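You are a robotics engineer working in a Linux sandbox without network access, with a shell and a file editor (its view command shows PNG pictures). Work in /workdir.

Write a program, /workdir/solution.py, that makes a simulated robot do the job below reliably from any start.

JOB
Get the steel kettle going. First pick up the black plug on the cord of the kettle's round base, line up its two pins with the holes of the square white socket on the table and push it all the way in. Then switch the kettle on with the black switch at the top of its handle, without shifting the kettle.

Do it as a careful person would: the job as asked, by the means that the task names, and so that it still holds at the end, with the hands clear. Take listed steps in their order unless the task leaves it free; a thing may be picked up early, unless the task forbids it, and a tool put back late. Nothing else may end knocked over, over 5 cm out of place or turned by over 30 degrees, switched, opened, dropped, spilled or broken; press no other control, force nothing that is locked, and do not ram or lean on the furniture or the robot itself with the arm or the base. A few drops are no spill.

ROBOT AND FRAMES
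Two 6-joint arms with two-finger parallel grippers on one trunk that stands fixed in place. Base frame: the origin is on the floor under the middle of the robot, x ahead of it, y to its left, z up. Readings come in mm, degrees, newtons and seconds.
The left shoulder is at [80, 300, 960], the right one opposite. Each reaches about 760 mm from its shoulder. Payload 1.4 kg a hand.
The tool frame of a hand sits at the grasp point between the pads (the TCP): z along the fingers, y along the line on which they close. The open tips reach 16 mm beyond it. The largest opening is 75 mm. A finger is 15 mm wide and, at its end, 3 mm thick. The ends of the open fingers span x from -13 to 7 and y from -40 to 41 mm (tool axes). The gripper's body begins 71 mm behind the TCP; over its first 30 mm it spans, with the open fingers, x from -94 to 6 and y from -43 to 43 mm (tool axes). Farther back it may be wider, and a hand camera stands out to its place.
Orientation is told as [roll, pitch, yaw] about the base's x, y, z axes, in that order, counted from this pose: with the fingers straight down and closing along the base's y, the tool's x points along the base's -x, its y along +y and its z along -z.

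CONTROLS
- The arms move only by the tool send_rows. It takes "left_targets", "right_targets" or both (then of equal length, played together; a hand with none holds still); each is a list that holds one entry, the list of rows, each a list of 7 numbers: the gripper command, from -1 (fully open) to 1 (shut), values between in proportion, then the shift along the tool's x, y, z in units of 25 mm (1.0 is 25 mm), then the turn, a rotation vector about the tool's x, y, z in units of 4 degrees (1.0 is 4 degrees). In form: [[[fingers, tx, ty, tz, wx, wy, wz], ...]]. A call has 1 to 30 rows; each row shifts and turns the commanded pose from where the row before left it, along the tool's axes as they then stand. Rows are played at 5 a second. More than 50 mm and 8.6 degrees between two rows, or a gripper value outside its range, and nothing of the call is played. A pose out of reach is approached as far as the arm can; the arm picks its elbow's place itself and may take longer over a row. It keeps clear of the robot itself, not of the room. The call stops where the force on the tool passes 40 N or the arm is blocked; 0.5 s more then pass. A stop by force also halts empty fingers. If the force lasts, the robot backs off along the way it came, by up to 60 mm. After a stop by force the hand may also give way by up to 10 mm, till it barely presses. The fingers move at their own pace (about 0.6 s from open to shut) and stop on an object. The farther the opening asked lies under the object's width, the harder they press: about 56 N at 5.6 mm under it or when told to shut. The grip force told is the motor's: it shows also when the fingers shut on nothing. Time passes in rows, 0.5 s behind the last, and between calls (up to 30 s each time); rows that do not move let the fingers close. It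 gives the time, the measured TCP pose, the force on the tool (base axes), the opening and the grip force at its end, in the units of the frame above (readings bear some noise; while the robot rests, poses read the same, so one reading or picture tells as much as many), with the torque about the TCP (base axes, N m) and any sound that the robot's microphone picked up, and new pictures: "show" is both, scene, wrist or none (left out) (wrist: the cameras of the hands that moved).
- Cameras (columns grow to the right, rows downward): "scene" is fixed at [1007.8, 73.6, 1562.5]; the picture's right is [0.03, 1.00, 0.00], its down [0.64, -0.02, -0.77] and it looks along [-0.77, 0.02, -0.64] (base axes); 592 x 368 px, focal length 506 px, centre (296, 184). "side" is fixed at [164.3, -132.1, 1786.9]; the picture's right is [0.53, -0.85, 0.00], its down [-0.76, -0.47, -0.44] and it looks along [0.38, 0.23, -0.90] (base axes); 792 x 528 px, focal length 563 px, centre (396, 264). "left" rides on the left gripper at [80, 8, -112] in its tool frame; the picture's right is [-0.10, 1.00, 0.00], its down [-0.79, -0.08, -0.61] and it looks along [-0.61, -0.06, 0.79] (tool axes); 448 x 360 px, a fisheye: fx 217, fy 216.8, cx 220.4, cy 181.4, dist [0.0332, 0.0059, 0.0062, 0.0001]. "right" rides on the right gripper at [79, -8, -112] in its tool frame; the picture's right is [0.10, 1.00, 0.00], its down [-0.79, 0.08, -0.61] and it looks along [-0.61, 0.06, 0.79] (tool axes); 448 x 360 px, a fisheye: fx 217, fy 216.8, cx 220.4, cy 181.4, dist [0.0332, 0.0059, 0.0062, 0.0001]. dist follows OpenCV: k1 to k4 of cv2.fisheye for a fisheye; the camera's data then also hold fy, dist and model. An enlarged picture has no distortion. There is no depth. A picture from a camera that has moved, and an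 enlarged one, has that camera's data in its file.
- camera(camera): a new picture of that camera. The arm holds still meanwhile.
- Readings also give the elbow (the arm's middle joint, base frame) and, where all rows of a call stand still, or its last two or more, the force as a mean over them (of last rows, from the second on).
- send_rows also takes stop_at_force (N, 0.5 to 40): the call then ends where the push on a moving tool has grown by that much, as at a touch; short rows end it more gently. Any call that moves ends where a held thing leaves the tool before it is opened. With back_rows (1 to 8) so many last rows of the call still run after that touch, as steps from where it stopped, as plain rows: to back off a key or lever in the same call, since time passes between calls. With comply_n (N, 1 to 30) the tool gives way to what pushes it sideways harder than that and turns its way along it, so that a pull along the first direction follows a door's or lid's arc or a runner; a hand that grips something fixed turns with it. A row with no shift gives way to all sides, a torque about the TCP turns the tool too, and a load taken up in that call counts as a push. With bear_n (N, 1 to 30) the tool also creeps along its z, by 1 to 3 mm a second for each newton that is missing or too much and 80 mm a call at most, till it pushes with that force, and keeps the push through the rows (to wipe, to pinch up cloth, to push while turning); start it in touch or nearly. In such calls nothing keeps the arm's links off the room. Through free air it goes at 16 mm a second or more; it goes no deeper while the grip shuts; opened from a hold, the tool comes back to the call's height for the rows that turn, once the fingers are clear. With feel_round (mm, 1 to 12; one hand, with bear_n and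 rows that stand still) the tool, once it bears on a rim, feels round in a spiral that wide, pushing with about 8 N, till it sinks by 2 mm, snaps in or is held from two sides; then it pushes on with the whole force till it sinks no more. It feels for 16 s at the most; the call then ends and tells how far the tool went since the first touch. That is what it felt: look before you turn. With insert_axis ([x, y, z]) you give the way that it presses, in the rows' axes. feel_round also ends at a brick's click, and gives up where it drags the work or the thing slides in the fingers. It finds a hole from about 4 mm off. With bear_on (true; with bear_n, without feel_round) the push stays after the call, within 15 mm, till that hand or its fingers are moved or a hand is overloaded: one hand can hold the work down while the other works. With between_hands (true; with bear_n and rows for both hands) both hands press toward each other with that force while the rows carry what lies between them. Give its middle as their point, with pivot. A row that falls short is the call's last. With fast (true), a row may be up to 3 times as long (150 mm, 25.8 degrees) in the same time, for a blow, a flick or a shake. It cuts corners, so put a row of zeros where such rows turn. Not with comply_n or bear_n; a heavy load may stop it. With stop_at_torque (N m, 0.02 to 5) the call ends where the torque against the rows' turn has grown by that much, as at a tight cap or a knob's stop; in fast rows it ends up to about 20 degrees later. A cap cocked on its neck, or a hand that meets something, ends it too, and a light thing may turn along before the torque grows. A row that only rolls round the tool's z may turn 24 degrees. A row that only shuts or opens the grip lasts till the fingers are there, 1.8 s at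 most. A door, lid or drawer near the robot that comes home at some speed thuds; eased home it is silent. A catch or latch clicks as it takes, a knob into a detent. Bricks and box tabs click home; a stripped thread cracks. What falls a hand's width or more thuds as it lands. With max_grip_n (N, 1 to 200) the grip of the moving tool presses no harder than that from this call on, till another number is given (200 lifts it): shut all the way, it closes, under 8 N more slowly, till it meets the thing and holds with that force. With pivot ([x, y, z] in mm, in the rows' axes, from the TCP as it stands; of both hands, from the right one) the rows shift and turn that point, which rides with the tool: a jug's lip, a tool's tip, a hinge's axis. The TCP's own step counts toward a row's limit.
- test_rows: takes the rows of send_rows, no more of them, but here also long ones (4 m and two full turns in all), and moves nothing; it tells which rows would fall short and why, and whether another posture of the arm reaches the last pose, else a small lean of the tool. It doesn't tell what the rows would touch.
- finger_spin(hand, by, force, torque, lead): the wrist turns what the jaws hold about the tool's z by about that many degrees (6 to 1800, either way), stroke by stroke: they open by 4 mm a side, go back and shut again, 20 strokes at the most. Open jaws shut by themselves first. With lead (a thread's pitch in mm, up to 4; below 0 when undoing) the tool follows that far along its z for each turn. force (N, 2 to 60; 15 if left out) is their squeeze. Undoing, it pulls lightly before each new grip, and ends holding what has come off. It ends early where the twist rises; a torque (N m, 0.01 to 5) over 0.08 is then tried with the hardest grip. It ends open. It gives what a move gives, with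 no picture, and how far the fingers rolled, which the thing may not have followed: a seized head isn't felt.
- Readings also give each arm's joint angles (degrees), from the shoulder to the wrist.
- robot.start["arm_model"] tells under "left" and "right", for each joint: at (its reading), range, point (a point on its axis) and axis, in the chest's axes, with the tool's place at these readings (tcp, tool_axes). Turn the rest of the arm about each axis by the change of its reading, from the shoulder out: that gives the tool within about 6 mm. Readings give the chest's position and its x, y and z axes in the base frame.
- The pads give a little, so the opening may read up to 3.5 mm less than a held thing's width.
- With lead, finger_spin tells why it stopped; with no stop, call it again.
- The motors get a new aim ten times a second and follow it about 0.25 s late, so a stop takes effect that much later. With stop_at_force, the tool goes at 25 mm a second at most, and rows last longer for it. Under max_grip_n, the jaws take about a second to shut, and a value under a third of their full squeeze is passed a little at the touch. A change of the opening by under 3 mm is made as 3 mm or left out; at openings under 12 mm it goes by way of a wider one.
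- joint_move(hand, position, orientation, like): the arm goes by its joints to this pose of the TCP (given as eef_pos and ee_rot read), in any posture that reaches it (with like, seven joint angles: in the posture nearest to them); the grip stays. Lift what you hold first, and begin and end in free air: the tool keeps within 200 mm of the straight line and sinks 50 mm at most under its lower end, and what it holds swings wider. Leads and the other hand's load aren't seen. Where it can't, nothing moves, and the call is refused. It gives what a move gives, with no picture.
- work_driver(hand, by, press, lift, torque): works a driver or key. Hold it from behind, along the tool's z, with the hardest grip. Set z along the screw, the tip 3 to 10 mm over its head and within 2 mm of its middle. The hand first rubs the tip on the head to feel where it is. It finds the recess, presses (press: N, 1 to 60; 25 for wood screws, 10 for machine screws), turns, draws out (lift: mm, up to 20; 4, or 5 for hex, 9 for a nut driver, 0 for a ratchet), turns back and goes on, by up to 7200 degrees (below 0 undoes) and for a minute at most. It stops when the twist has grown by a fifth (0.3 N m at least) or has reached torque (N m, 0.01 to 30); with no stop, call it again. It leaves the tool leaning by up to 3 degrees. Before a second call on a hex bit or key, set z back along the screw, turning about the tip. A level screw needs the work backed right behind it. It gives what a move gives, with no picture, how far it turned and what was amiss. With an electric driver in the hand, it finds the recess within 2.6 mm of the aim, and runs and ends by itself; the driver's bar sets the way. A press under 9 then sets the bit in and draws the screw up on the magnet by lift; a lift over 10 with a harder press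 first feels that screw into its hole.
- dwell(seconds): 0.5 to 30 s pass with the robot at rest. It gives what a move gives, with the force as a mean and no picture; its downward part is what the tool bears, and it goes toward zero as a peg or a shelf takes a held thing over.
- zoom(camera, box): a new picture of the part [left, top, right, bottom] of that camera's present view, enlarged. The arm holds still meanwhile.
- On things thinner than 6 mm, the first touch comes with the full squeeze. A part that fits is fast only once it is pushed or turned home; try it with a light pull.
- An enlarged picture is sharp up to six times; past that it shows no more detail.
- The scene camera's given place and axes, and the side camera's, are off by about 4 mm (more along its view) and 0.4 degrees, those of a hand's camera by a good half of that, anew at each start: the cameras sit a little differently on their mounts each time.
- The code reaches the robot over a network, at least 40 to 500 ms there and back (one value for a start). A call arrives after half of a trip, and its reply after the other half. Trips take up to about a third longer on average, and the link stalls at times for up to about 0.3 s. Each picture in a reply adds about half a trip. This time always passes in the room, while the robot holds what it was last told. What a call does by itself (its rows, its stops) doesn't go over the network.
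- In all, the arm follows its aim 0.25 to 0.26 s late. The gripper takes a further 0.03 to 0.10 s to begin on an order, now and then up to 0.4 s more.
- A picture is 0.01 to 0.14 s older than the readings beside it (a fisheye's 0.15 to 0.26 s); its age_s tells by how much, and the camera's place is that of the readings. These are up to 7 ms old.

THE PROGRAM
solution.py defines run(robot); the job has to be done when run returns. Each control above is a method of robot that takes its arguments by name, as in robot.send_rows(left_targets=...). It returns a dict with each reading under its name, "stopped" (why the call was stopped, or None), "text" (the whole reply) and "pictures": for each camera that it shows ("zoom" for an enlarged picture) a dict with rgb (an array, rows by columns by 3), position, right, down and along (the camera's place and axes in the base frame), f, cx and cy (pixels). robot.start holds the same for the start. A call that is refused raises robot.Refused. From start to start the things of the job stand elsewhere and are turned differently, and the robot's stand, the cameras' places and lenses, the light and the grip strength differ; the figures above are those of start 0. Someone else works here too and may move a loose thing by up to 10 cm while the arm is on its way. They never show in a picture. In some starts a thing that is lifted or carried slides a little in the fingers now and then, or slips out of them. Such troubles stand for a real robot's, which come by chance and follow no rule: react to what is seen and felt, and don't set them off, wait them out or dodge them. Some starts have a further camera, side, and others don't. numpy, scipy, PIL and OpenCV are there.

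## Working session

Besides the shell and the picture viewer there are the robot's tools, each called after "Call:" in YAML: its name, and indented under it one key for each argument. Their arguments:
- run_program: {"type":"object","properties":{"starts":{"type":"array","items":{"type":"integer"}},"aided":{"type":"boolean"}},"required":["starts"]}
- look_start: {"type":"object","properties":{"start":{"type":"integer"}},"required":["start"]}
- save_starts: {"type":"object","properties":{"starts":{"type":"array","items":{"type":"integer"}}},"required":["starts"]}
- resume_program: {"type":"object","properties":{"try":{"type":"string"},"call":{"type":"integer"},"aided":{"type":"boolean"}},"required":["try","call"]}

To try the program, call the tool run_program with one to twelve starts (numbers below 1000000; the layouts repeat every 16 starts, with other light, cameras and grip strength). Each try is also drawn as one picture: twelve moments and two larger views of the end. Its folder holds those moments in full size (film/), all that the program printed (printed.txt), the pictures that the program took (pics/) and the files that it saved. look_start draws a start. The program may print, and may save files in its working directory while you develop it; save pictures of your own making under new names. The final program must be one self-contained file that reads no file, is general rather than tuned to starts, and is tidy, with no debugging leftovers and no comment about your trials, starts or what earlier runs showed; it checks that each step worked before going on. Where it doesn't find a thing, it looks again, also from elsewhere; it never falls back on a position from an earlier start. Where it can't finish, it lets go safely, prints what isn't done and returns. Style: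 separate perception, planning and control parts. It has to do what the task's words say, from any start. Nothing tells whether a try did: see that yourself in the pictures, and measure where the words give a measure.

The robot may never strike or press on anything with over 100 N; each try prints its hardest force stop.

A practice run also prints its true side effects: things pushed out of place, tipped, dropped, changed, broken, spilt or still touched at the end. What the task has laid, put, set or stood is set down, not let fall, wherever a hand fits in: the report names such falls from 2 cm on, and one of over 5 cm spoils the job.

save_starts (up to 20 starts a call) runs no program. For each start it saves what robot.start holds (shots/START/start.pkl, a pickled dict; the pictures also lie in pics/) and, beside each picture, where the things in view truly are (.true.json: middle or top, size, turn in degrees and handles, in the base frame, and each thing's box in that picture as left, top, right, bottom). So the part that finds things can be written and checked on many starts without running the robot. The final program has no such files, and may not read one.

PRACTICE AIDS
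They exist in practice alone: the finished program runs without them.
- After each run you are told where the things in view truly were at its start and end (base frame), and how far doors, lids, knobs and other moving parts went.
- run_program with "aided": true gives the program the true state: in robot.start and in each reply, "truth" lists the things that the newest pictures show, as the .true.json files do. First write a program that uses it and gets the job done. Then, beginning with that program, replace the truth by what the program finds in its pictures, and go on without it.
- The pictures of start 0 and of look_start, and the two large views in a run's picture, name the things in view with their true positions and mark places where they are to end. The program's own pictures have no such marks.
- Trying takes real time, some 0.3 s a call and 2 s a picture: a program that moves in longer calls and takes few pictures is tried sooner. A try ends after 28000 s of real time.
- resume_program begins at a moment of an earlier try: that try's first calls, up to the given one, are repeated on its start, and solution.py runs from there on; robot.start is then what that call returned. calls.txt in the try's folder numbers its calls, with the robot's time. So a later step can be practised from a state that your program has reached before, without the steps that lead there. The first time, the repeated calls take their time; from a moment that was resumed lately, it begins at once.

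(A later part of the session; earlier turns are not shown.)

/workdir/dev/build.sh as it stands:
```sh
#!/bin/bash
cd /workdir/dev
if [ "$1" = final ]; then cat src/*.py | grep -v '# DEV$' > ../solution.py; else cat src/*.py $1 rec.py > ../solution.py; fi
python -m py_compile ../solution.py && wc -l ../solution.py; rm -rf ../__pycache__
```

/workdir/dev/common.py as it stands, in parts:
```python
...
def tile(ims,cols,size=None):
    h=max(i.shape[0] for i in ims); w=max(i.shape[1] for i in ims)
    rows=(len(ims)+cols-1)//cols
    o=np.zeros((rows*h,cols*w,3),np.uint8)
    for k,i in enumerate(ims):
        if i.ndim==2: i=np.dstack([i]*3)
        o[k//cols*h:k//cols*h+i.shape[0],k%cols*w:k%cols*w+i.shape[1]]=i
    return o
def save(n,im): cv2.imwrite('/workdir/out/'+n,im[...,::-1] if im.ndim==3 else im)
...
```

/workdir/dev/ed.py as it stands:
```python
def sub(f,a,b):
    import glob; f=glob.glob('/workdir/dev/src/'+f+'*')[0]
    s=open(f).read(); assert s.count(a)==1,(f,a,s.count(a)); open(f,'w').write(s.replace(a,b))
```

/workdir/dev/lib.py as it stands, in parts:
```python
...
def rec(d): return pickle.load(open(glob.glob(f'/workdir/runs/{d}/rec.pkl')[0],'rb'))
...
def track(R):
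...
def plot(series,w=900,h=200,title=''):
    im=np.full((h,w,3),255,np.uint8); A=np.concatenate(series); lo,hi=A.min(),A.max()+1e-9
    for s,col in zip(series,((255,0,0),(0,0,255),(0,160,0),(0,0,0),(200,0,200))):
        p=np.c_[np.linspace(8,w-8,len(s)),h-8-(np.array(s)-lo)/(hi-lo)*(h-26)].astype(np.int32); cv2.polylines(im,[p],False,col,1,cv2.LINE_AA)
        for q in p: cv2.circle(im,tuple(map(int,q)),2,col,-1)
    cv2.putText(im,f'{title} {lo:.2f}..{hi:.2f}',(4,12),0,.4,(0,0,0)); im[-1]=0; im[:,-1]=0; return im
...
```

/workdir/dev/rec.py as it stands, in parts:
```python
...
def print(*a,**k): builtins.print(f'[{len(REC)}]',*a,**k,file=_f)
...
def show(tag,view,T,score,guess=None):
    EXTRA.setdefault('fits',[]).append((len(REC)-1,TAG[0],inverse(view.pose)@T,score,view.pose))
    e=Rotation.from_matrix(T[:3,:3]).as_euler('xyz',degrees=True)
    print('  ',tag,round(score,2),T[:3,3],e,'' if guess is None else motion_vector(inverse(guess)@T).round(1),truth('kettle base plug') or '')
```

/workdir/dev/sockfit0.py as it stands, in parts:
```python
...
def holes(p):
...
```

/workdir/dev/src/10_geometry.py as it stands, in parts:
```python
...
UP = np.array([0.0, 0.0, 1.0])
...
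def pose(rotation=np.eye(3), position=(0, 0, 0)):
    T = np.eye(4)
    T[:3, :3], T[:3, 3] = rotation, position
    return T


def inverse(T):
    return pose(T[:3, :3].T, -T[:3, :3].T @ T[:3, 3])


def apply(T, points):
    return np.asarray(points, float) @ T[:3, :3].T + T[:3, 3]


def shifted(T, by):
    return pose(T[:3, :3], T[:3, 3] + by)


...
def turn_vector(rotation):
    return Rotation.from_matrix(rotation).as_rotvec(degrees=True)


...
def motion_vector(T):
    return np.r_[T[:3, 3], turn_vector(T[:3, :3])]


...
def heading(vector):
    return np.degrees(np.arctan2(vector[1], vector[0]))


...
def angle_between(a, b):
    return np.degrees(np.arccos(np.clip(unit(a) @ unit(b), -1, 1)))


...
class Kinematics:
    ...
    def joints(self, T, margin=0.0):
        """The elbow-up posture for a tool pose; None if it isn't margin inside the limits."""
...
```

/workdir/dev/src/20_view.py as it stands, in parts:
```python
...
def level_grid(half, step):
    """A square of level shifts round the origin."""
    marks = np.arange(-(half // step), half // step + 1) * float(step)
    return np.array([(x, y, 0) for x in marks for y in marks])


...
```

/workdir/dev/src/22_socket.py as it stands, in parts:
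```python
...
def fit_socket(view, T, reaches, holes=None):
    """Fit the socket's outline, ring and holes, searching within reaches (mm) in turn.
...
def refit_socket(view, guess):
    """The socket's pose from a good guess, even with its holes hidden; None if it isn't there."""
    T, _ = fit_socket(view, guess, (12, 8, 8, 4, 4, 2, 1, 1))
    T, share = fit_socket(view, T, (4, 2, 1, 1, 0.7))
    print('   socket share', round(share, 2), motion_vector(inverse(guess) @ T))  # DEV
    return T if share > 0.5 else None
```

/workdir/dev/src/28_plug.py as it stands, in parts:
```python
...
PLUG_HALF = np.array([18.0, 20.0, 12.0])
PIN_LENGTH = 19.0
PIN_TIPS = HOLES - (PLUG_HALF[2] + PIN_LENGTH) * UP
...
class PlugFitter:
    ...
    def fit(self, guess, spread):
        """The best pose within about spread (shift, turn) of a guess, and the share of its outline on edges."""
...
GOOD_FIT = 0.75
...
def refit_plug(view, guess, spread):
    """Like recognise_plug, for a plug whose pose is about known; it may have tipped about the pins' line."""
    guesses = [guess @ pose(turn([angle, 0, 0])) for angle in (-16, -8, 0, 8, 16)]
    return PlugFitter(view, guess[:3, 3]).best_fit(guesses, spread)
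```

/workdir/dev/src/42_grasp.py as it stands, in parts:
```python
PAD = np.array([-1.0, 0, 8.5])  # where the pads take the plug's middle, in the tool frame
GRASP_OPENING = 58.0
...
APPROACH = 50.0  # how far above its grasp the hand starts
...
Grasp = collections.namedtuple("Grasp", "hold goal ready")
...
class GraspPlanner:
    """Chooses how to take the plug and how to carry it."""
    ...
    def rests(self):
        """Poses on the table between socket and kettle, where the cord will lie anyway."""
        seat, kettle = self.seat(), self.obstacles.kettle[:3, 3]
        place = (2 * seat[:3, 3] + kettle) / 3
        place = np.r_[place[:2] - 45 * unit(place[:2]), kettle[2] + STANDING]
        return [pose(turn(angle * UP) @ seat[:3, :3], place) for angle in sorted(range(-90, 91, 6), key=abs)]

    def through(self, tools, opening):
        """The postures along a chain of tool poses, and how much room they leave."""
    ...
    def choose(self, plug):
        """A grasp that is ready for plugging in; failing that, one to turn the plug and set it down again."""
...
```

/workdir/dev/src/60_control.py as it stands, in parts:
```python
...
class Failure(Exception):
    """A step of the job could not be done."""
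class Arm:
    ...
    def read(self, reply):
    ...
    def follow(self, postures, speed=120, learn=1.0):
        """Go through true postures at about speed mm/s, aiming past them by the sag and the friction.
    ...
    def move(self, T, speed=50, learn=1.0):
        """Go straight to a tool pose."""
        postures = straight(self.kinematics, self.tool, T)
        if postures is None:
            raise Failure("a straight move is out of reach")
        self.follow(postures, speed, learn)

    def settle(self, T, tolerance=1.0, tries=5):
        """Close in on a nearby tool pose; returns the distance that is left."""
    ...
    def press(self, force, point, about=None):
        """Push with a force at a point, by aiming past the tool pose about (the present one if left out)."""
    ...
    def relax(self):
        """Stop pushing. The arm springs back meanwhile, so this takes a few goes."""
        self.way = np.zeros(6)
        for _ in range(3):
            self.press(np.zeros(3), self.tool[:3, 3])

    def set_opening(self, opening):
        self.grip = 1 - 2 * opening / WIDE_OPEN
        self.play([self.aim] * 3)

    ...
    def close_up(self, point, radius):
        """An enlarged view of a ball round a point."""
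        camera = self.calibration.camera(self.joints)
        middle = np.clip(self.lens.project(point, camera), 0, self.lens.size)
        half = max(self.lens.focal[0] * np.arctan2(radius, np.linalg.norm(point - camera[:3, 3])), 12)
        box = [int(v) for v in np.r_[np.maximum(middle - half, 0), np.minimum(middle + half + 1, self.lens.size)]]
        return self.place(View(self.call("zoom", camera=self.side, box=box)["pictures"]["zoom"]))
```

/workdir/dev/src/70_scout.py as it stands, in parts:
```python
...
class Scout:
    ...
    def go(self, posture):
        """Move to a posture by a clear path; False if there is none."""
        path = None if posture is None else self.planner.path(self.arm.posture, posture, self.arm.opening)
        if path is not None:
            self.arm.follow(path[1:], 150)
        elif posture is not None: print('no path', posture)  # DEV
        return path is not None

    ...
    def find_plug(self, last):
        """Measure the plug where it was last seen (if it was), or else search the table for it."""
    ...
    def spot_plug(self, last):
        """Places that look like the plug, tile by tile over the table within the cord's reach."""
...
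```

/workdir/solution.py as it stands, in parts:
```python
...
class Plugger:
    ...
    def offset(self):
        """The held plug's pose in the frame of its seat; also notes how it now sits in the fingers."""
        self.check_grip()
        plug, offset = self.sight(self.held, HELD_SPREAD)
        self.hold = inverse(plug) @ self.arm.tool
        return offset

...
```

```bash
cd /workdir/dev && cat > lg.sh <<'E'
#!/bin/bash
# lg.sh RUNGLOB [from] [to] [width] [exclude]
for d in /workdir/runs/$1; do echo "== $d"; awk -v a=${2:-0} -v b=${3:-99999} '{n=substr($1,2)+0; if ($1 !~ /^\[/ || (n>=a && n<=b)) print}' $d/log.txt | grep -Ev "${5:-socket share|lid|mark \[}" | sed -E "s/'centre': //; s/'//g; s/([0-9]\.[0-9])[0-9] /\1 /3g; s/\.0([],}])/\1/g; s/  */ /g; s/\[ /[/g" | cut -c1-${4:-170}; done
E
./lg.sh 014_start7
```

```text
== /workdir/runs/014_start7
[12] calibrated 4 [-0.02 -0.14 -0.6 1.3 -0.1 -2.18] [464.8 -40.7 761.97]
[26] calibrated 7 [-0.03 -0.19 0.1 0.6 -0.0 -2.6 ] [464.2 -43.0 758.59]
[35] tile [378.37 125.29 752.39] candidate [412.3 187.2 752.39] 0.85
[37] plug 0.83 [412.73 188.7 751.52] [-0.3 -0.6 -131.58] {[415, 187, 741], yaw: -131, tilt: 1}
[39] plug 0.86 [411.53 187.2 752.76] [-3.1 2.7 -129.33] {[415, 187, 741], yaw: -131, tilt: 1}
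[39] grasp True lean 15.000000000427665 goal c 134.4688579896207
[43] refit 0.94 [411.3 188.66 752.18] [-1.7 -0. -131.77] [0. -1.1 0. 0. -1. -1.4] {[415, 187, 741], yaw: -131, tilt: 1}
[45] refit 0.96 [411.17 189.3 751.92] [-2.2 -0.7 -131.74] [-0.4 -0.5 -0.3 -0.5 -0.8 0. ] {[415, 187, 741], yaw: -131, tilt: 1}
[47] refit 0.9 [411.69 188.81 750.95] [-0.6 -0.3 -131.99] [0. 0.8 -0.9 1.6 0.4 -0.2] {[415, 187, 741], yaw: -131, tilt: 1}
[49] refit 0.88 [412.07 187.7 750.4 ] [0.0 -0.4 -131.53] [0.5 1. -0.5 0.7 -0.1 0.5] {[415, 187, 742], yaw: -131, tilt: 1}
[49] held 35.3 [0.34 2.75 0.2 2.6 0.3 0.33]
[50] NOTE stopped in row 8 (left hand): the held thing left the tool; the commanded pose is now the measured one [stopped in row 8 (left hand): the held thing left the to
[50] Trying again: stopped in row 8 (left hand): the held thing left the tool; the commanded pose is now the measured one.
[57] plug 0.5 [397.91 189.19 812.4 ] [2.5 1.6 -147.88] {[413, 182, 741], yaw: -136, tilt: 1}
[59] plug 0.47 [399.87 178.5 811.14] [5.2 4.6 -136.2 ] {[413, 182, 741], yaw: -136, tilt: 1}
[61] plug 0.55 [407.47 201.7 816.81] [4.9 -1.1 32.28] {[413, 182, 741], yaw: -136, tilt: 1}
[63] plug 0.57 [403.5 173.96 816.78] [-0.4 -3.4 -136.8 ] {[413, 182, 741], yaw: -136, tilt: 1}
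[66] plug 0.55 [430.79 199.5 810.27] [0.7 0.3 31.5 ] {[413, 182, 741], yaw: -136, tilt: 1}
[69] tile [412.83 187. 752.39] candidate [408.83 185. 752.39] 0.9
[71] plug 0.86 [409.21 182.9 752.6 ] [-1.1 0.8 -136.44] {[413, 182, 741], yaw: -136, tilt: 1}
[73] plug 0.82 [408.91 182.4 753.14] [-1.7 0.5 -135.69] {[413, 182, 741], yaw: -136, tilt: 1}
[73] grasp True lean 21.00000000029854 goal c 134.4688579896207
[76] refit 0.96 [409.92 183.9 751.21] [-1.5 0.1 -136.71] [-1.5 -0.2 -1.7 -0.1 -0.5 -0.7] {[413, 182, 741], yaw: -136, tilt: 1}
[78] refit 0.95 [409.62 184.1 751.2 ] [-1.0 0.0 -136.44] [0.1 -0.4 -0. 0.5 -0.1 0.3] {[413, 182, 741], yaw: -136, tilt: 1}
[80] refit 0.96 [409.76 183.4 749.5 ] [-1.9 -0.0 -136.31] [0.3 0.6 -1.7 -0.9 -0.2 0.1] {[413, 182, 741], yaw: -136, tilt: 1}
[83] refit 0.93 [409.43 181.8 750.14] [-1.7 -0.2 -136.53] [1.4 0.9 0.7 0.2 -0.2 -0.2] {[413, 182, 741], yaw: -136, tilt: 1}
[86] refit 0.94 [409.72 181.8 750.42] [-1.9 0.2 -136.48] [-0.2 0.2 0.3 -0.2 0.5 0.1] {[413, 182, 741], yaw: -136, tilt: 1}
[88] refit 0.9 [409.73 181.32 750.11] [-1.5 0.4 -136.4 ] [0.4 0.4 -0.3 0.4 0.2 0.1] {[412, 182, 742], yaw: -136, tilt: 1}
[88] held 35.1 [0.01 1.22 -0.7 0.2 0.4 0.15]
[90] refit 0.94 [462.5 -30.59 811.84] [-1.5 0.2 -135.65] [-0.4 0.3 1.1 0.8 -0.3 -0.3] {[466, -28, 799], yaw: -135, tilt: 3}
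[90] carried [-5.4 7.5 -1. ]
[92] refit 0.94 [466.54 -44.3 805.41] [0.2 0.0 -135.59] [0.4 -0.1 -0.8 -0.2 -0.2 -0.1] {[471, -41, 793], yaw: -135, tilt: 1}
[92] sight [-3.59 1.61 33.6 -0.1 0.4 0.17] tips [-3.8 1.5 14.61] F [1.3 1.1 1.5]
[94] refit 0.93 [461.26 -46.7 792.83] [-0.0 -0.6 -135.7 ] [-0.2 0.1 0. 0. -0.1 0.1] {[465, -44, 781], yaw: -135, tilt: 1}
[94] sight [1.79 -0.21 20.7 -0.4 -0.2 0. ] tips [1.9 -0.4 1.77] F [2.8 -1.3 0.7]
[96] refit 0.92 [461.8 -46.87 790.26] [0.7 -0.0 -135.72] [0.3 0.7 -0.5 0.3 0.4 0.1] {[465, -43, 778], yaw: -135, tilt: 0}
[96] sight [1.78 0.19 17.5 0.1 0.3 0.02] tips [1.6 0.2 -1.47] F [4. -2.9 -1.8]
[98] refit 0.94 [460.59 -45.3 791.95] [0.4 -0.7 -136.1 ] [-0.1 -0.3 0.1 0.1 -0. -0.1] {[463, -43, 779], yaw: -136, tilt: 1}
[98] sight [3.44 -1.64 19.1 -0.2 -0.3 -0.53] tips [3.6 -1.7 0.14] F [-0.5 1.2 -3.5]
[100] refit 0.93 [462.45 -46.1 795.1 ] [0.8 -0.2 -135.74] [0.4 0. 0. 0.1 0.1 0.1] {[465, -44, 783], yaw: -135, tilt: 1}
[100] sight [2.04 0.21 22.5 0.2 0.1 -0.19] tips [1.9 0.3 3.55] F [1.1 -1.7 -1.3]
[102] refit 0.91 [462.76 -45.6 796.83] [-0.5 -0.1 -135.7 ] [0.6 -0.2 0.4 -0.9 0.2 -0.2] {[465, -44, 785], yaw: -135, tilt: 1}
[102] sight [1.87 0.18 24.9 -0.9 0.1 -0.16] tips [1.7 -0.3 5.9 ] F [-3.9 2.5 1. ]
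[104] refit 0.91 [464.31 -44.7 791.19] [1.3 -0.7 -135.52] [-0.9 -0.1 -0.7 1. -0.2 0. ] {[466, -43, 779], yaw: -135, tilt: 0}
[104] sight [0.91 0.67 18.6 0.8 -0.3 -0.07] tips [1.1 1.1 -0.32] F [6.5 -4.8 -1.1]
[106] refit 0.94 [465.01 -45. 795.96] [0.7 -0.4 -135.55] [0.4 0.3 0.7 0.2 -0.2 -0. ] {[468, -43, 784], yaw: -135, tilt: 1}
[106] sight [-0.34 1.55 23.9 0.3 -0.1 0.03] tips [-0.2 1.7 4.9 ] F [-8.6 7. -1.1]
[107] refit 0.92 [464.88 -44.8 796.02] [0.7 -0.6 -135.54] [-0. -0.2 0.1 -0.1 -0.2 0. ] {[468, -43, 784], yaw: -135, tilt: 1}
[107] sight [-0.34 1.37 23.9 0.3 -0.3 0.03] tips [-0.1 1.5 4.94] F [-8.6 7. -1.1]
[109] refit 0.94 [461.63 -42.9 790.65] [-0.3 -0.5 -135.49] [-0.5 0.5 -0.4 -0.4 0.1 0.1] {[465, -40, 779], yaw: -135, tilt: 1}
[109] sight [-0.38 -2.56 18.5 -0.8 -0.1 0.19] tips [-0.2 -3.0 -0.41] F [-3.9 4. 0.4]
[111] refit 0.92 [463.75 -44.5 792.08] [0.8 -0.3 -135.58] [0.4 -0.2 -0.7 0.3 0. -0. ] {[467, -41, 780], yaw: -135, tilt: 1}
[111] sight [-0.97 -0.12 19.4 0.3 -0.0 0.13] tips [-0.9 0.0 0.48] F [7.2 -4.8 -2. ]
[113] refit 0.93 [463.46 -43.9 795.32] [0.5 -0.2 -135.74] [0. -0.1 0.7 0.1 -0.1 -0.1] {[467, -41, 783], yaw: -135, tilt: 1}
[113] sight [-1.2 -0.62 22.84 0.0 0.1 -0. ] tips [-1.2 -0.5 3.84] F [0.1 0.7 -1.5]
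[115] refit 0.93 [463.79 -44.4 797.41] [0.2 -0.1 -135.69] [-0.1 -0.3 -0.2 -0.4 0. 0. ] {[467, -41, 786], yaw: -135, tilt: 1}
[115] sight [-1.33 0.18 25.4 -0.2 0.1 0.07] tips [-1.4 0.0 6.43] F [-4.9 5.3 0.2]
[117] refit 0.93 [465.1 -46.73 795.93] [0.9 -0.1 -135.78] [0.3 0.8 0.3 0.2 0.2 -0. ] {[469, -43, 784], yaw: -135, tilt: 0}
[117] sight [-0.87 2.37 23.6 0.4 0.2 -0.06] tips [-1.0 2.6 4.62] F [0.8 -0.2 0.2]
[119] refit 0.94 [460.57 -44.3 793.03] [-0.1 -0.7 -135.52] [-0.1 -0.5 0.3 -0.2 -0.1 0. ] {[464, -41, 781], yaw: -135, tilt: 1}
[119] sight [0.5 -2.49 20.47 -0.7 -0.3 0.22] tips [0.6 -2.8 1.47] F [-0.1 0. -1.4]
[121] refit 0.94 [461.83 -44.7 793.14] [0.3 -0.3 -135.53] [0. 0. -0.2 0.1 0.1 -0.1] {[465, -41, 780], yaw: -135, tilt: 1}
[121] sight [0.34 -1.39 20.2 -0.2 -0.0 0.21] tips [0.3 -1.5 1.23] F [1.9 -0.8 -2.3]
[122] refit 0.94 [461.76 -44.6 793.24] [0.1 -0.3 -135.46] [-0. -0.1 0.1 -0.2 0. 0.1] {[465, -41, 780], yaw: -135, tilt: 1}
[122] sight [0.3 -1.53 20.33 -0.4 -0.0 0.28] tips [0.3 -1.7 1.33] F [1.9 -0.8 -2.3]
[124] refit 0.93 [463. -45.6 794.35] [0.63 -0.3 -135.95] [0.1 0.1 -0.4 0.3 -0.1 -0.1] {[467, -42, 782], yaw: -135, tilt: 1}
[124] sight [-0.03 0.2 22.13 0.1 0.0 -0.18] tips [-0.0 0.2 3.13] F [-2.7 3.8 0. ]
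[126] refit 0.92 [463.97 -46.8 796.34] [0.9 -0.5 -136.02] [-0.1 -0. 0.2 0. -0.1 0. ] {[468, -44, 784], yaw: -135, tilt: 0}
[126] sight [0.3 1.79 24.01 0.5 -0.1 -0.29] tips [0.3 2.0 5.01] F [-4.8 4.3 -1. ]
[128] peck (0, 1.8)
[129] refit 0.92 [462.37 -45.3 788.57] [-0.2 -0.1 -135.65] [0.1 0. -0. -0. -0.1 -0. ] {[466, -42, 777], yaw: -135, tilt: 1}
[129] sight [-0.02 0.15 16.8 -0.7 0.1 0.07] tips [-0.1 -0.2 -2.11] F [-3.8 4.5 0.6]
[131] refit 0.9 [464.72 -47.87 794.78] [0.6 -0.2 -135.81] [-0. -0.2 -0.1 -0.1 0.1 0. ] {[468, -44, 782], yaw: -135, tilt: 1}
[131] sight [0.44 2.75 21.9 0.0 0.1 -0.08] tips [0.3 2.7 2.9 ] F [4.5 -3.3 -2. ]
[133] refit 0.92 [463.68 -46.3 793.83] [1. -0.0 -135.71] [0.1 0.7 0. 0.4 0.3 0.1] {[466, -43, 781], yaw: -135, tilt: 1}
[133] sight [0.71 0.99 20.9 0.4 0.4 -0.05] tips [0.5 1.2 1.93] F [4.7 -3.6 -0.9]
[135] refit 0.91 [462.25 -44.0 794.7 ] [0.5 -0.4 -135.69] [-0.2 -0.1 -0.2 -0. -0.1 0. ] {[464, -42, 782], yaw: -135, tilt: 1}
[135] sight [1.52 -1.39 22.0 -0.0 -0.1 -0.15] tips [1.5 -1.3 3.09] F [1.1 -1.2 -2.3]
[137] refit 0.91 [461.91 -43.0 795.38] [-0.1 -0.7 -135.51] [-0.2 -0.5 0.7 -0.6 -0.5 0.1] {[464, -41, 782], yaw: -135, tilt: 1}
[137] sight [0.73 -2.27 22.4 -0.7 -0.4 0.06] tips [0.9 -2.6 3.42] F [-0.7 0.8 -2.5]
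[139] refit 0.93 [463.37 -43.2 796.15] [0.7 -0.3 -135.58] [0.3 -0.1 -0.5 0.2 -0. -0. ] {[466, -41, 784], yaw: -135, tilt: 1}
[139] sight [-0.48 -1.09 23.6 0.2 -0.0 0.04] tips [-0.4 -0.9 4.6 ] F [3.5 -2.2 -1.4]
[141] peck (0, -1.8)
[142] refit 0.92 [461.27 -42.7 789.87] [0.5 -0.2 -135.71] [0.3 0.1 0.1 -0.1 -0.1 0. ] {[465, -40, 779], yaw: -135, tilt: 1}
[142] sight [-0.73 -2.71 18.5 0.1 0.0 -0. ] tips [-0.7 -2.6 -0.49] F [3.3 -1.2 5. ]
[144] refit 0.92 [462.49 -43.9 793.73] [0.8 -0.2 -135.75] [-0.2 0.3 -0.3 0.1 0.4 -0.1] {[465, -41, 782], yaw: -135, tilt: 1}
[144] sight [-0.06 -1.36 21.4 0.3 0.2 -0.13] tips [-0.1 -1.1 2.41] F [2.8 -2.2 -1. ]
[146] refit 0.93 [463.29 -45.3 797.09] [0.8 -0.1 -135.8 ] [0. -0.4 0.3 -0.1 0.1 -0.1] {[467, -42, 785], yaw: -135, tilt: 0}
[146] sight [0.02 0.26 25.2 0.4 0.2 -0.16] tips [-0.1 0.4 6.22] F [-4.4 4.3 -1. ]
[148] refit 0.94 [462.81 -45.3 797.7 ] [0.0 -0.7 -135.79] [-0.2 -0.4 0.6 -0.6 -0.3 0. ] {[466, -43, 785], yaw: -135, tilt: 0}
[148] sight [0.47 -0.18 25.8 -0.3 -0.3 -0.13] tips [0.6 -0.3 6.84] F [-6.8 5. -0.8]
[150] refit 0.91 [464.38 -46.5 794.97] [1.1 -0.5 -135.38] [-0.2 0.6 -0.5 0.5 -0.1 -0.1] {[468, -44, 782], yaw: -135, tilt: 0}
[150] sight [0.18 1.65 22.5 0.6 -0.2 0.29] tips [0.3 2.0 3.51] F [3.8 -2.1 -0.2]
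[152] refit 0.93 [462.83 -45.4 793.68] [1.0 -0.2 -135.43] [0.1 0.2 -0.4 0.4 -0. 0. ] {[466, -42, 782], yaw: -135, tilt: 0}
[152] sight [0.07 -0.01 21.6 0.5 0.0 0.31] tips [0.0 0.2 2.66] F [-0.7 1.7 -1.2]
[154] peck (1.2, 0)
[155] refit 0.91 [460.4 -45.77 789.55] [-0.3 -0.2 -135.55] [0.3 -0.4 0.4 -0.3 0.1 0.1] {[465, -43, 778], yaw: -135, tilt: 1}
[155] sight [1.65 -0.94 18.2 -0.7 0.1 0.24] tips [1.6 -1.3 -0.72] F [-4.2 3.9 1.9]
[157] refit 0.9 [461.92 -46.02 790.72] [-0.0 -0.1 -135.27] [0.1 -0.1 -0.1 -0.3 -0.1 0.1] {[465, -43, 778], yaw: -135, tilt: 1}
[157] sight [1.3 -0.45 17.88 -0.5 0.1 0.42] tips [1.2 -0.7 -1.12] F [4.8 -3. -2.8]
[159] refit 0.92 [463.29 -46.4 792.22] [0.7 -0.1 -135.63] [-0.2 0.2 0.1 0.3 0.2 0. ] {[466, -44, 779], yaw: -135, tilt: 1}
[159] sight [1.85 1.02 19.2 0.1 0.2 -0.01] tips [1.7 1.1 0.21] F [5.3 -3.2 -1.6]
[161] refit 0.91 [463.74 -44.4 793.33] [0.4 -0.4 -135.64] [-0.1 0.2 -0.4 0.1 -0.1 0.1] {[465, -43, 781], yaw: -135, tilt: 1}
[161] sight [1.46 -0.09 20.6 -0.0 -0.0 -0.14] tips [1.5 -0.1 1.6 ] F [-1.9 1.5 -4.3]
[163] refit 0.91 [465.15 -42.6 793.94] [0.4 -0.4 -135.42] [0.3 0.1 0.1 -0.1 0. 0.1] {[467, -41, 781], yaw: -135, tilt: 1}
[163] sight [-0.91 -0.32 21.0 -0.1 -0.0 0.07] tips [-0.8 -0.3 2.03] F [0.3 -0.3 -3.8]
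[165] peck (-1.2, 0)
[166] refit 0.93 [461.8 -40.27 790.23] [-1.2 -0.7 -135.7 ] [0.1 -0.5 0.1 -0.8 -0.1 -0.1] {[465, -39, 779], yaw: -135, tilt: 2}
[166] sight [-1.19 -3.89 18.6 -1.6 -0.3 -0.13] tips [-1.0 -4.7 -0.31] F [-1. 0.7 1.5]
[168] refit 0.92 [465.02 -42.9 795.09] [0.3 -0.3 -135.75] [-0.2 0.2 -0.4 0.6 0.2 -0.1] {[467, -41, 782], yaw: -135, tilt: 1}
[168] sight [-1.57 -0.32 22.2 -0.2 -0.0 -0.19] tips [-1.5 -0.4 3.27] F [7.5 -4.5 -2.2]
[170] refit 0.93 [465.08 -44.4 797.36] [0.0 -0.5 -135.9 ] [-0.4 -0.3 0.7 -0.3 -0.1 -0. ] {[468, -42, 785], yaw: -135, tilt: 1}
[170] sight [-1.71 0.9 25.46 -0.3 -0.1 -0.22] tips [-1.6 0.6 6.46] F [-6.3 6.1 -1.2]
[172] refit 0.93 [469.56 -47.4 799.37] [0.9 -0.1 -135.26] [0.4 0.4 -0.6 0.2 -0.1 0.1] {[473, -44, 787], yaw: -135, tilt: 0}
[172] sight [-3.3 5.95 27.47 0.5 0.1 0.43] tips [-3.3 6.2 8.47] F [-10.4 9.2 0. ]
[174] refit 0.92 [467.52 -48.7 797.74] [1.1 0.0 -135.59] [-0.1 0.1 0.4 0.4 0.3 -0.1] {[471, -45, 786], yaw: -135, tilt: 0}
[174] sight [-1.25 5.6 25.93 0.7 0.4 0.15] tips [-1.4 6. 6.93] F [-5.1 5.9 -0.5]
[176] refit 0.93 [464.6 -48.06 794.62] [0.7 -0.5 -135.81] [0.1 -0.1 -0.1 0.3 -0.1 -0. ] {[468, -45, 783], yaw: -135, tilt: 1}
[176] sight [0.27 3.2 22.5 0.27 -0.1 -0.08] tips [0.3 3.3 3.5 ] F [-4.3 4.2 -0.9]
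[178] peck (0, 3.5)
[179] refit 0.93 [463.59 -46.7 783.11] [-0.2 -0.2 -135.42] [0.2 0.6 -0.6 -0.1 0.1 0.2] {[467, -43, 772], yaw: -135, tilt: 2}
[179] sight [0.09 1.98 11.6 -0.7 0.1 0.31] tips [-0. 1.5 -7.4 ] F [-3.5 3.7 1.1]
[180] refit 0.93 [463.44 -46.4 783.18] [-0.2 -0.4 -135.52] [-0. -0.3 0.1 0. -0.2 -0.1] {[467, -43, 772], yaw: -135, tilt: 2}
[180] sight [0.05 1.74 11.6 -0.7 -0.0 0.23] tips [0.0 1.3 -7.35] F [-3.5 3.7 1.1]
[181] push 6 
[182] refit 0.9 [462.32 -45.83 777.3 ] [-0.7 -0.7 -135.54] [-0.3 -0.6 0.5 -1. -0.4 0.2] {[467, -43, 766], yaw: -135, tilt: 1}
[182] sight [0.05 0.67 6.3 -1.2 -0.3 0.29] tips [0.2 0.0 -12.62] F [-0.6 1.9 3.7]
[183] push 9 
[184] refit 0.92 [462.08 -45.9 774.95] [0.6 -0.8 -135.6 ] [0. 0.7 -0.3 0.5 -0.3 -0. ] {[467, -43, 765], yaw: -135, tilt: 0}
[184] sight [0.21 0.71 4.9 0.3 -0.4 0.26] tips [0.4 0.8 -14.03] F [1.7 -0.9 9.3]
[185] push 12 
[186] refit 0.92 [461.41 -45.3 774.41] [-0.1 -0.8 -135.71] [-0.1 -0.5 0.8 -0.6 -0.1 -0. ] {[467, -43, 765], yaw: -135, tilt: 0}
[186] sight [0.29 0.31 5.1 -0.3 -0.4 0.17] tips [0.5 0.1 -13.87] F [-2.9 4.2 10.5]
[187] push 16 
[188] refit 0.93 [460.58 -45.3 772.08] [0.2 -0.5 -135.75] [0.3 0.4 -0.4 0.2 0.1 -0. ] {[466, -43, 764], yaw: -135, tilt: 0}
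[188] sight [0.35 0.22 3.8 0.2 -0.1 0.15] tips [0.4 0.3 -15.18] F [-3.9 4.6 15.6]
[189] NOTE None [heard: snap]
[189] push 20 snap
[190] refit 0.94 [459.14 -44.2 767.58] [-0.7 -0.7 -135.85] [-0. -1. 0.4 -0.4 -0.2 -0. ] {[467, -43, 760], yaw: -135, tilt: 0}
[190] sight [0.23 -0.25 0.0 -0.6 -0.3 0.12] tips [0.4 -0.5 -18.91] F [-2.5 2.9 17.5]
[196] refit 0.96 [463.34 -45.1 772.84] [0.5 0.1 -135.56] [-1.3 0.1 0. 0.3 1. 0. ] {[467, -43, 760], yaw: -135, tilt: 0}
[196] sight [0.28 -0.23 0.3 0.0 0.5 0.13] tips [0. -0.2 -18.65] F [-1.1 0.7 -2.8]
[206] mark shift [0.88 -0.43 0.95]
[208] mark shift [-0.01 -0.62 0.32]
[210] mark shift [0.2 -0.28 0.39]
[214] press 2 [1.39 0.7 1.65] [-1.5 -0.4 2.5] {[508, 270, 922], now: 0.2}
[216] press 2 [1.39 0.7 1.65] [-3.8 -0.1 0.9] {[508, 270, 922], now: 0.3}
[218] press 3 [1.29 0.7 1.45] [3. -0.7 4. ] {[508, 270, 922], now: 0.4}
[220] press 4 [1.48 0.9 1.26] [1.8 -0.6 4.8] {[508, 270, 922], now: 0.5}
[222] press 5 [1.58 1.4 0.87] [-0.9 0.3 4.4] {[508, 270, 921], now: 0.7}
[224] press 7 [-1.23 2.2 -4.47] [-6.9 -0.1 4.8] {[507, 271, 917], now: 12}
[231] The plug is in and the kettles lamp is lit.
[231] cpu 24.604581083
```

```bash
cd /workdir/dev && ./lg.sh 014_start5 30 999 150 "socket share|lid|mark \[|refit" | awk 'NR<12 || /peck|push|NOTE|Trying|Not|grasp|held/ || NR>1000' ; ./lg.sh 014_start5 90 999 150 "socket share|refit|push" | tail -12; cat > t.py <<'E'
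from lib import *
R=rec('014_start7'); K,L=track(R); L=[l for l in L if 90<l[0]<178]
A=np.array([l[2] for l in L]); Q=np.array([l[3] for l in L])
save('a.png',tile([plot([A[:,j]-A[:,j].mean(),Q[:,j]-Q[:,j].mean()],800,230,f'joint {j} aim red, got blue') for j in range(6)],2))
E
python t.py
```

```text
== /workdir/runs/014_start5
[41] tile [448.21 138.03 753.39] candidate [400.2 194.0 753.39] 0.89
[43] plug 0.89 [401.83 196.5 752.89] [1.1 1.8 101.82] {[391, 183, 741], yaw: 101, tilt: 2}
[45] plug 0.92 [400.97 196.3 752.42] [-0.0 -1.9 103.01] {[391, 183, 741], yaw: 101, tilt: 2}
[45] grasp False lean 15.000000000427665 goal c 82.155711514044
[54] held 35.3 [-0.06 -0.21 2.0 0.8 0.6 -0.51]
[54] Trying again: there is no room to carry the plug.
[69] plug 0.92 [494.96 90.4 752.32] [-1.4 -0.3 168.77] {[482, 78, 741], yaw: 169, tilt: 3}
[71] plug 0.96 [495.36 91.8 751.86] [-1.6 0.1 169.24] {[482, 78, 741], yaw: 169, tilt: 3}
[71] grasp True lean 27.000000000224908 goal c 136.155711514044
[82] held 35.3 [0.09 0.24 1.5 -0.2 0.5 -0.16]
[91] peck (0, 0)
[94] push 6 
[96] push 9 
[98] push 12 
[100] push 16 
[102] push 20 
[104] NOTE None [heard: snap]
[104] push 24 snap
[105] Trying again: the socket isnt where it should be.
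[109] NOTE stopped in row 9 (left hand): the force on the tool passed its limit at 40 N (the readings are from after the stop); the commanded pose is 
[109] Not done: the plug is not in the socket and the kettle is not switched on (stopped in row 9 (left hand): the force on the tool passed its limit 
[92] sight [0.2 -0.27 12.72 0.1 0.3 -0.21] tips [0.0 -0.2 -6.28] F [-10.7 7.6 0.8]
[93] sight [0.3 0.15 12.58 0.5 0.5 -0.23] tips [-0. 0.4 -6.41] F [-10.7 7.6 0.8]
[95] sight [0.18 0.19 12.5 0.2 0.1 -0.23] tips [0.1 0.3 -6.46] F [0. 1.6 4.1]
[97] sight [0.37 0.21 7.4 0.0 0.3 -0.01] tips [0.1 0.2 -11.59] F [-7. 5.7 5.9]
[99] sight [0.42 0.39 5.0 0.3 0.4 -0.22] tips [0.1 0.5 -13.9 ] F [2.9 -1.1 10.9]
[101] sight [0.42 0.43 4.6 0.4 0.4 -0.1 ] tips [0.2 0.6 -14.39] F [1.8 0.1 15. ]
[103] sight [0.34 0.27 3.6 -0.1 0. 0.34] tips [0.3 0.2 -15.38] F [-2.6 1.6 16.5]
[104] NOTE None [heard: snap]
[105] Trying again: the socket isnt where it should be.
[109] NOTE stopped in row 9 (left hand): the force on the tool passed its limit at 40 N (the readings are from after the stop); the commanded pose is 
[109] Not done: the plug is not in the socket and the kettle is not switched on (stopped in row 9 (left hand): the force on the tool passed its limit 
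[109] cpu 11.738535519000001
```

View /workdir/out/a.png

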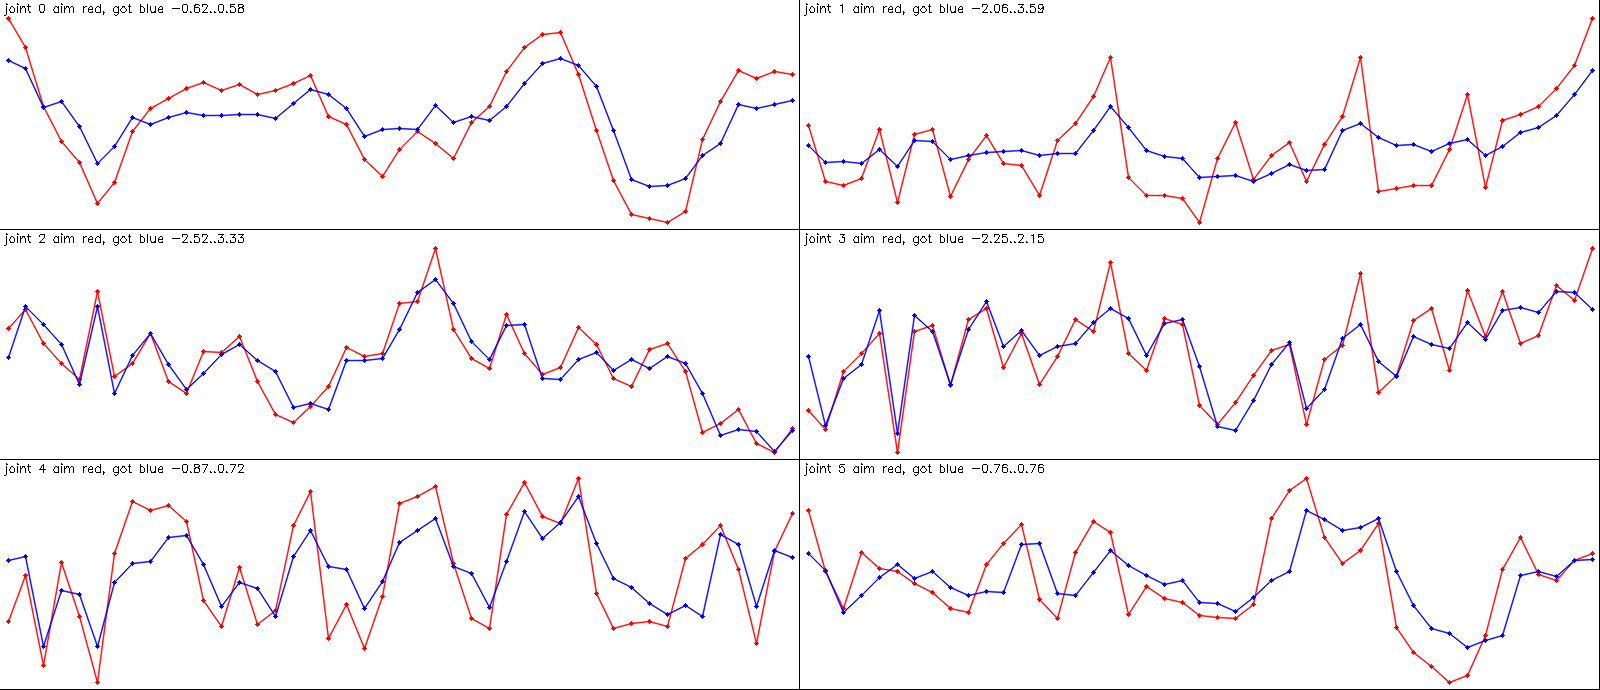

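```bash
cd /workdir/dev && cat > src/72_plugger.py <<'E'


FREE_SPREAD = (3, 3, 3, 5, 3, 4)  # how far a loose plug may be from its last measure
HELD_SPREAD = (1.5, 3, 3, 5, 0.6, 0.6)  # the pads leave a held plug less freedom
SEATED = 2.0  # a plug that seems to stand less proud than this is right in
ENTERED = 3.5  # pins that seem to reach this far under the socket's face are in the holes


class Plugger:
    """Picks the plug up and pushes it into the socket."""

    def __init__(self, arm, scout):
        self.arm, self.scout, self.things = arm, scout, scout.things
        self.grasps = GraspPlanner(scout.planner)
        self.hold = None  # the tool's pose in the plug's frame, while the plug is held
        self.last = None  # where the plug last was
        self.offset = None  # the plug's pose in the frame of its seat, when last seen at the socket

    def plug_in(self):
        for _ in range(12):
            try:
                plug = self.inspect() if self.entered() else self.scout.find_plug(self.last)
                self.last = plug[:3, 3]
                if self.seated():
                    return
                self.advance(plug)
            except Failure as failure:
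                print(f"Trying again: {failure}.")
                self.let_go()
        raise Failure("the plug did not go in")

    def advance(self, plug):
        """Take the plug and get as far with it as this grasp allows."""
        grasp = self.grasps.choose(plug)
        if grasp is None:
            raise Failure("the plug lies where the hand can't take it")
        print('grasp', grasp.ready, 'lean', round(angle_between(grasp.hold[:3, 2], -UP)))  # DEV
        self.take(plug, grasp.hold)
        if grasp.ready:
            if not self.entered():
                self.carry([self.grasps.seat()])
                self.find_holes()
            self.push_home()
        self.let_go()

    # ---- Keeping track of the plug

    @property
    def held(self):
        return self.arm.tool @ inverse(self.hold)

    def gripping(self):
        return self.hold is not None and abs(self.arm.opening - 2 * PLUG_HALF[0]) < 3.5

    def check_grip(self):
        if not self.gripping():
            raise Failure("the fingers don't have the plug")

    def pins(self):
        """Where the pins' ends were last seen, counted from the mouths of the holes."""
        return apply(self.offset, PIN_TIPS.mean(0)) + PLUG_HALF[2] * UP

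    def entered(self):
        return self.offset is not None and self.pins()[2] < -ENTERED and np.hypot(*self.pins()[:2]) < 5

    def seated(self):
        return self.entered() and self.offset[2, 3] < SEATED

    def refit(self, guess, spread, view=None):
        view = view or self.arm.close_up(guess[:3, 3], 50)
        plug, score = refit_plug(view, guess, spread)
        show('refit', view, plug, score, guess)  # DEV
        if score < GOOD_FIT:
            raise Failure("the plug isn't where it should be")
        return plug

    def sight(self):
        """Measure plug and socket in one picture, so that the arm's errors cancel. Returns the plug's pose."""
        socket = self.things.socket
        view = self.arm.close_up(socket[:3, 3] + 10 * UP, 78)
        seen = refit_socket(view, socket)
        if seen is None:
            raise Failure("the socket isn't where it should be")
        seat = seen @ inverse(socket) @ self.grasps.seat()
        if self.hold is None:
            plug = self.refit(seat @ self.offset, FREE_SPREAD, view)
        else:
            self.check_grip()
            plug = self.refit(self.held, HELD_SPREAD, view)
            self.hold = inverse(plug) @ self.arm.tool
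        self.offset = inverse(seat) @ plug
        print('   sight', self.pins().round(1), turn_vector(self.offset[:3, :3]).round(1), 'F', self.arm.force.round())  # DEV
        return plug

    def inspect(self):
        """Look at the plug that was left in the socket; search for it if it is no longer there."""
        TAG[0] = 'free'  # DEV
        try:
            return self.sight()
        except Failure:
            self.offset = None
            return self.scout.find_plug(self.last)

    # ---- Taking, carrying and letting go

    def take(self, plug, hold):
        TAG[0] = 'take'  # DEV
        arm = self.arm
        arm.set_opening(GRASP_OPENING)
        above = shifted(plug @ hold, APPROACH * UP)
        if not self.scout.go(arm.kinematics.joints(above)):
            raise Failure("there is no way to the plug")
        arm.settle(above, 4)
        for height in (22, 0):
            plug = self.refit(plug, FREE_SPREAD)
            arm.move(shifted(plug @ hold, height * UP), 40, learn=0.5)
        for _ in range(3):
            plug = self.refit(plug, FREE_SPREAD)
            miss = plug[:3, 3] - apply(arm.tool, PAD)
            if np.linalg.norm(miss) < 2.5:
                break
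            arm.move(shifted(arm.tool, miss), 30, learn=0.5)
        arm.set_opening(0)
        self.hold = inverse(self.refit(plug, FREE_SPREAD)) @ arm.tool
        self.check_grip()
        print('held', arm.opening, motion_vector(hold @ inverse(self.hold)).round(1))  # DEV

    def carry(self, goals):
        """Carry the plug to above the first of the goals that there is room for, and return that goal."""
        TAG[0] = 'carry'  # DEV
        for goal in goals:
            postures, room = self.grasps.carry(self.arm.tool, self.hold, goal)
            if room > 0:
                self.arm.follow(postures, 60)
                self.check_grip()
                self.hold = inverse(self.refit(self.held, HELD_SPREAD)) @ self.arm.tool
                print('carried', round(heading(-goal[:3, 1])), 'lean', round(angle_between(self.hold[:3, 2], -UP)), 'pad', apply(self.hold, PAD).round(1), 'sag', self.arm.sag.round(1))  # DEV
                return goal
        raise Failure("there is no room to carry the plug")

    def set_down(self):
        rest = self.carry(self.grasps.rests())
        TAG[0] = 'down'  # DEV
        self.arm.move(shifted(rest, 15 * UP) @ self.hold, 40)
        self.arm.move(shifted(rest, -2 * UP) @ self.hold, 20, learn=0)

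    def let_go(self):
        """Free the hand. A held plug is first set down on the table, unless it stands in the socket."""
        if self.gripping() and not self.entered():
            try:
                self.set_down()
            except Failure as failure:
                print(f"While setting the plug down: {failure}.")
        if self.hold is not None:
            self.last, self.hold = self.held[:3, 3], None
        self.arm.relax()
        self.arm.set_opening(GRASP_OPENING)
        self.arm.move(shifted(self.arm.tool, APPROACH * UP), 40)

    # ---- Plugging in

    def find_holes(self):
        """Dab the pins on the socket, each time making up for the last miss, till they sink into the holes."""
        TAG[0] = 'peck'  # DEV
        arm, seat = self.arm, self.grasps.seat()
        arm.move(shifted(seat, (PIN_LENGTH + 15) * UP) @ self.hold, 30)
        touch = self.sight() @ inverse(self.offset) @ pose(position=PIN_LENGTH * UP) @ self.hold
        for _ in range(25):
            arm.move(shifted(touch, 7 * UP), 30, learn=0)
            arm.move(shifted(touch, -3 * UP), 20, learn=0)
            print('peck')  # DEV
            self.sight()
            if not self.entered() and self.pins()[2] < 0.5 and np.hypot(*self.pins()[:2]) < 2.2:
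                arm.press(-5 * UP, self.held[:3, 3])
                self.sight()
            if self.entered():
                return
            miss = np.r_[0.7 * self.pins()[:2], max(self.pins()[2], 0)]
            touch = shifted(touch, -seat[:3, :3] @ miss)
            if np.linalg.norm(turn_vector(self.offset[:3, :3])) > 2.5:
                touch = self.righted(touch)
        raise Failure("the pins don't find the holes")

    def righted(self, tool):
        """A tool pose turned so as to undo the plug's tilt, about where the pins meet the socket's face."""
        pivot = pose(position=-(self.offset[2, 3] + PLUG_HALF[2]) * UP)
        return tool @ inverse(self.hold) @ pivot @ pose(self.offset[:3, :3].T) @ inverse(pivot) @ self.hold

    def push_home(self):
        """Push harder and harder, keeping the plug upright, till it snaps in."""
        TAG[0] = 'push'  # DEV
        arm = self.arm
        arm.sounds = ""
        for force in (6, 9, 12, 16, 20, 24, 28, 31, 33):
            arm.press(-force * UP, self.held[:3, 3], self.righted(arm.tool))
            print('push', force, arm.sounds)  # DEV
            self.sight()
            if self.seated() and "snap" in arm.sounds:
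                break
E
python - <<'E'
from ed import sub
sub('22','''    T, _ = fit_socket(view, guess, (12, 8, 8, 4, 4, 2, 1, 1))
    T, share = fit_socket(view, T, (4, 2, 1, 1, 0.7))
    print('   socket share', round(share, 2), motion_vector(inverse(guess) @ T))  # DEV
    return T if share > 0.5 else None
''','''    fits = []
    for shift in sorted(level_grid(15, 15), key=np.linalg.norm):
        T, _ = fit_socket(view, shifted(guess, view.pose[:3, :3] @ shift), (12, 8, 8, 4, 4, 2, 1, 1))
        fits.append(fit_socket(view, T, (4, 2, 1, 1, 0.7)))
        if fits[-1][1] > 0.68:
            break
    T, share = max(fits, key=lambda fit: fit[1])
    print('   socket share', len(fits), round(share, 2), motion_vector(inverse(guess) @ T))  # DEV
    return T if share > 0.55 else None
''')
sub('42','"hold goal ready"','"hold ready"')
sub('42','Grasp(hold, self.seat(), True)','Grasp(hold, True)')
sub('42','Grasp(hold, rest, False)','Grasp(hold, False)')
sub('42','''        return max(ways, key=lambda way: min(way[1], 25))
''','''        postures, room = max(ways, key=lambda way: min(way[1], 25))
        return postures, min(room, self.room_at(goal @ hold))

    def room_at(self, tool):
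        """The room that the opened hand has in coming straight down to a pose."""
        return self.through([shifted(tool, APPROACH * UP), tool], GRASP_OPENING)[1]
''')
sub('42','''    def room(self, plug, hold, goal):
        """The least room that the hand has in taking the plug and bringing it to a goal."""
        ends = min(self.through([shifted(T @ hold, APPROACH * UP), T @ hold], GRASP_OPENING)[1] for T in (plug, goal))
        return ends if ends < 0 else min(ends, self.carry(plug @ hold, hold, goal)[1])

''','')
sub('42','room = self.room(plug, hold, goal)','room = min(self.room_at(plug @ hold), self.carry(plug @ hold, hold, goal)[1])')
sub('70','''        for place in itertools.chain([] if last is None else [last], self.spot_plug(last)):''','''        for place in self.spot_plug(last):''')
sub('70','''"""Measure the plug where it was last seen (if it was), or else search the table for it."""''','''"""Search for the plug, beginning where it last was, and measure its pose."""''')
E
cat > sm.py <<'E'
import sys,glob,re
# compact summary of logs
for d in sorted(glob.glob('/workdir/runs/'+sys.argv[1])):
    out=[]; L=open(d+'/log.txt').read().splitlines(); pecks=0; push=''; press=''; cands=[]
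    for l in L:
        m=re.match(r'\[(\d+)\]\s*(.*)',l); n,t=m.groups() if m else ('',l); t=re.sub(r'\s+',' ',t).replace('[ ','[')
        if t.startswith('tile'): cands.append(t.split()[-1]); continue
        if t.startswith('plug '): cands.append('v'+t.split()[1]); continue
        if t.startswith('peck'): pecks+=1; continue
        if t.startswith('push'): push=t; continue
        if t.startswith('press'): press=' '.join(t.split()[:2]); continue
        if t.startswith('sight'): last=t; continue
        if t.startswith(('socket share','refit','lid','mark','NOTE None','NOTE stopped')): continue
        if t.startswith('calibrated'): t=' '.join(t.split()[:2]).replace('ibrated','')
        if cands: out.append('cand '+' '.join(cands[:14])+(f' ..{len(cands)}' if len(cands)>14 else '')); cands=[]
        if pecks: out.append(f'pecks {pecks}'); pecks=0
        if push: out.append(push+' '+last.split(' F')[0]); push=''
        if press: out.append(press); press=''
        out.append((f'[{n}]' if t[:1].isupper() else '')+t[:110])
    print(d.split('/')[-1],'|',' | '.join(out))
E
./build.sh
```

```text
1523 ../solution.py
```

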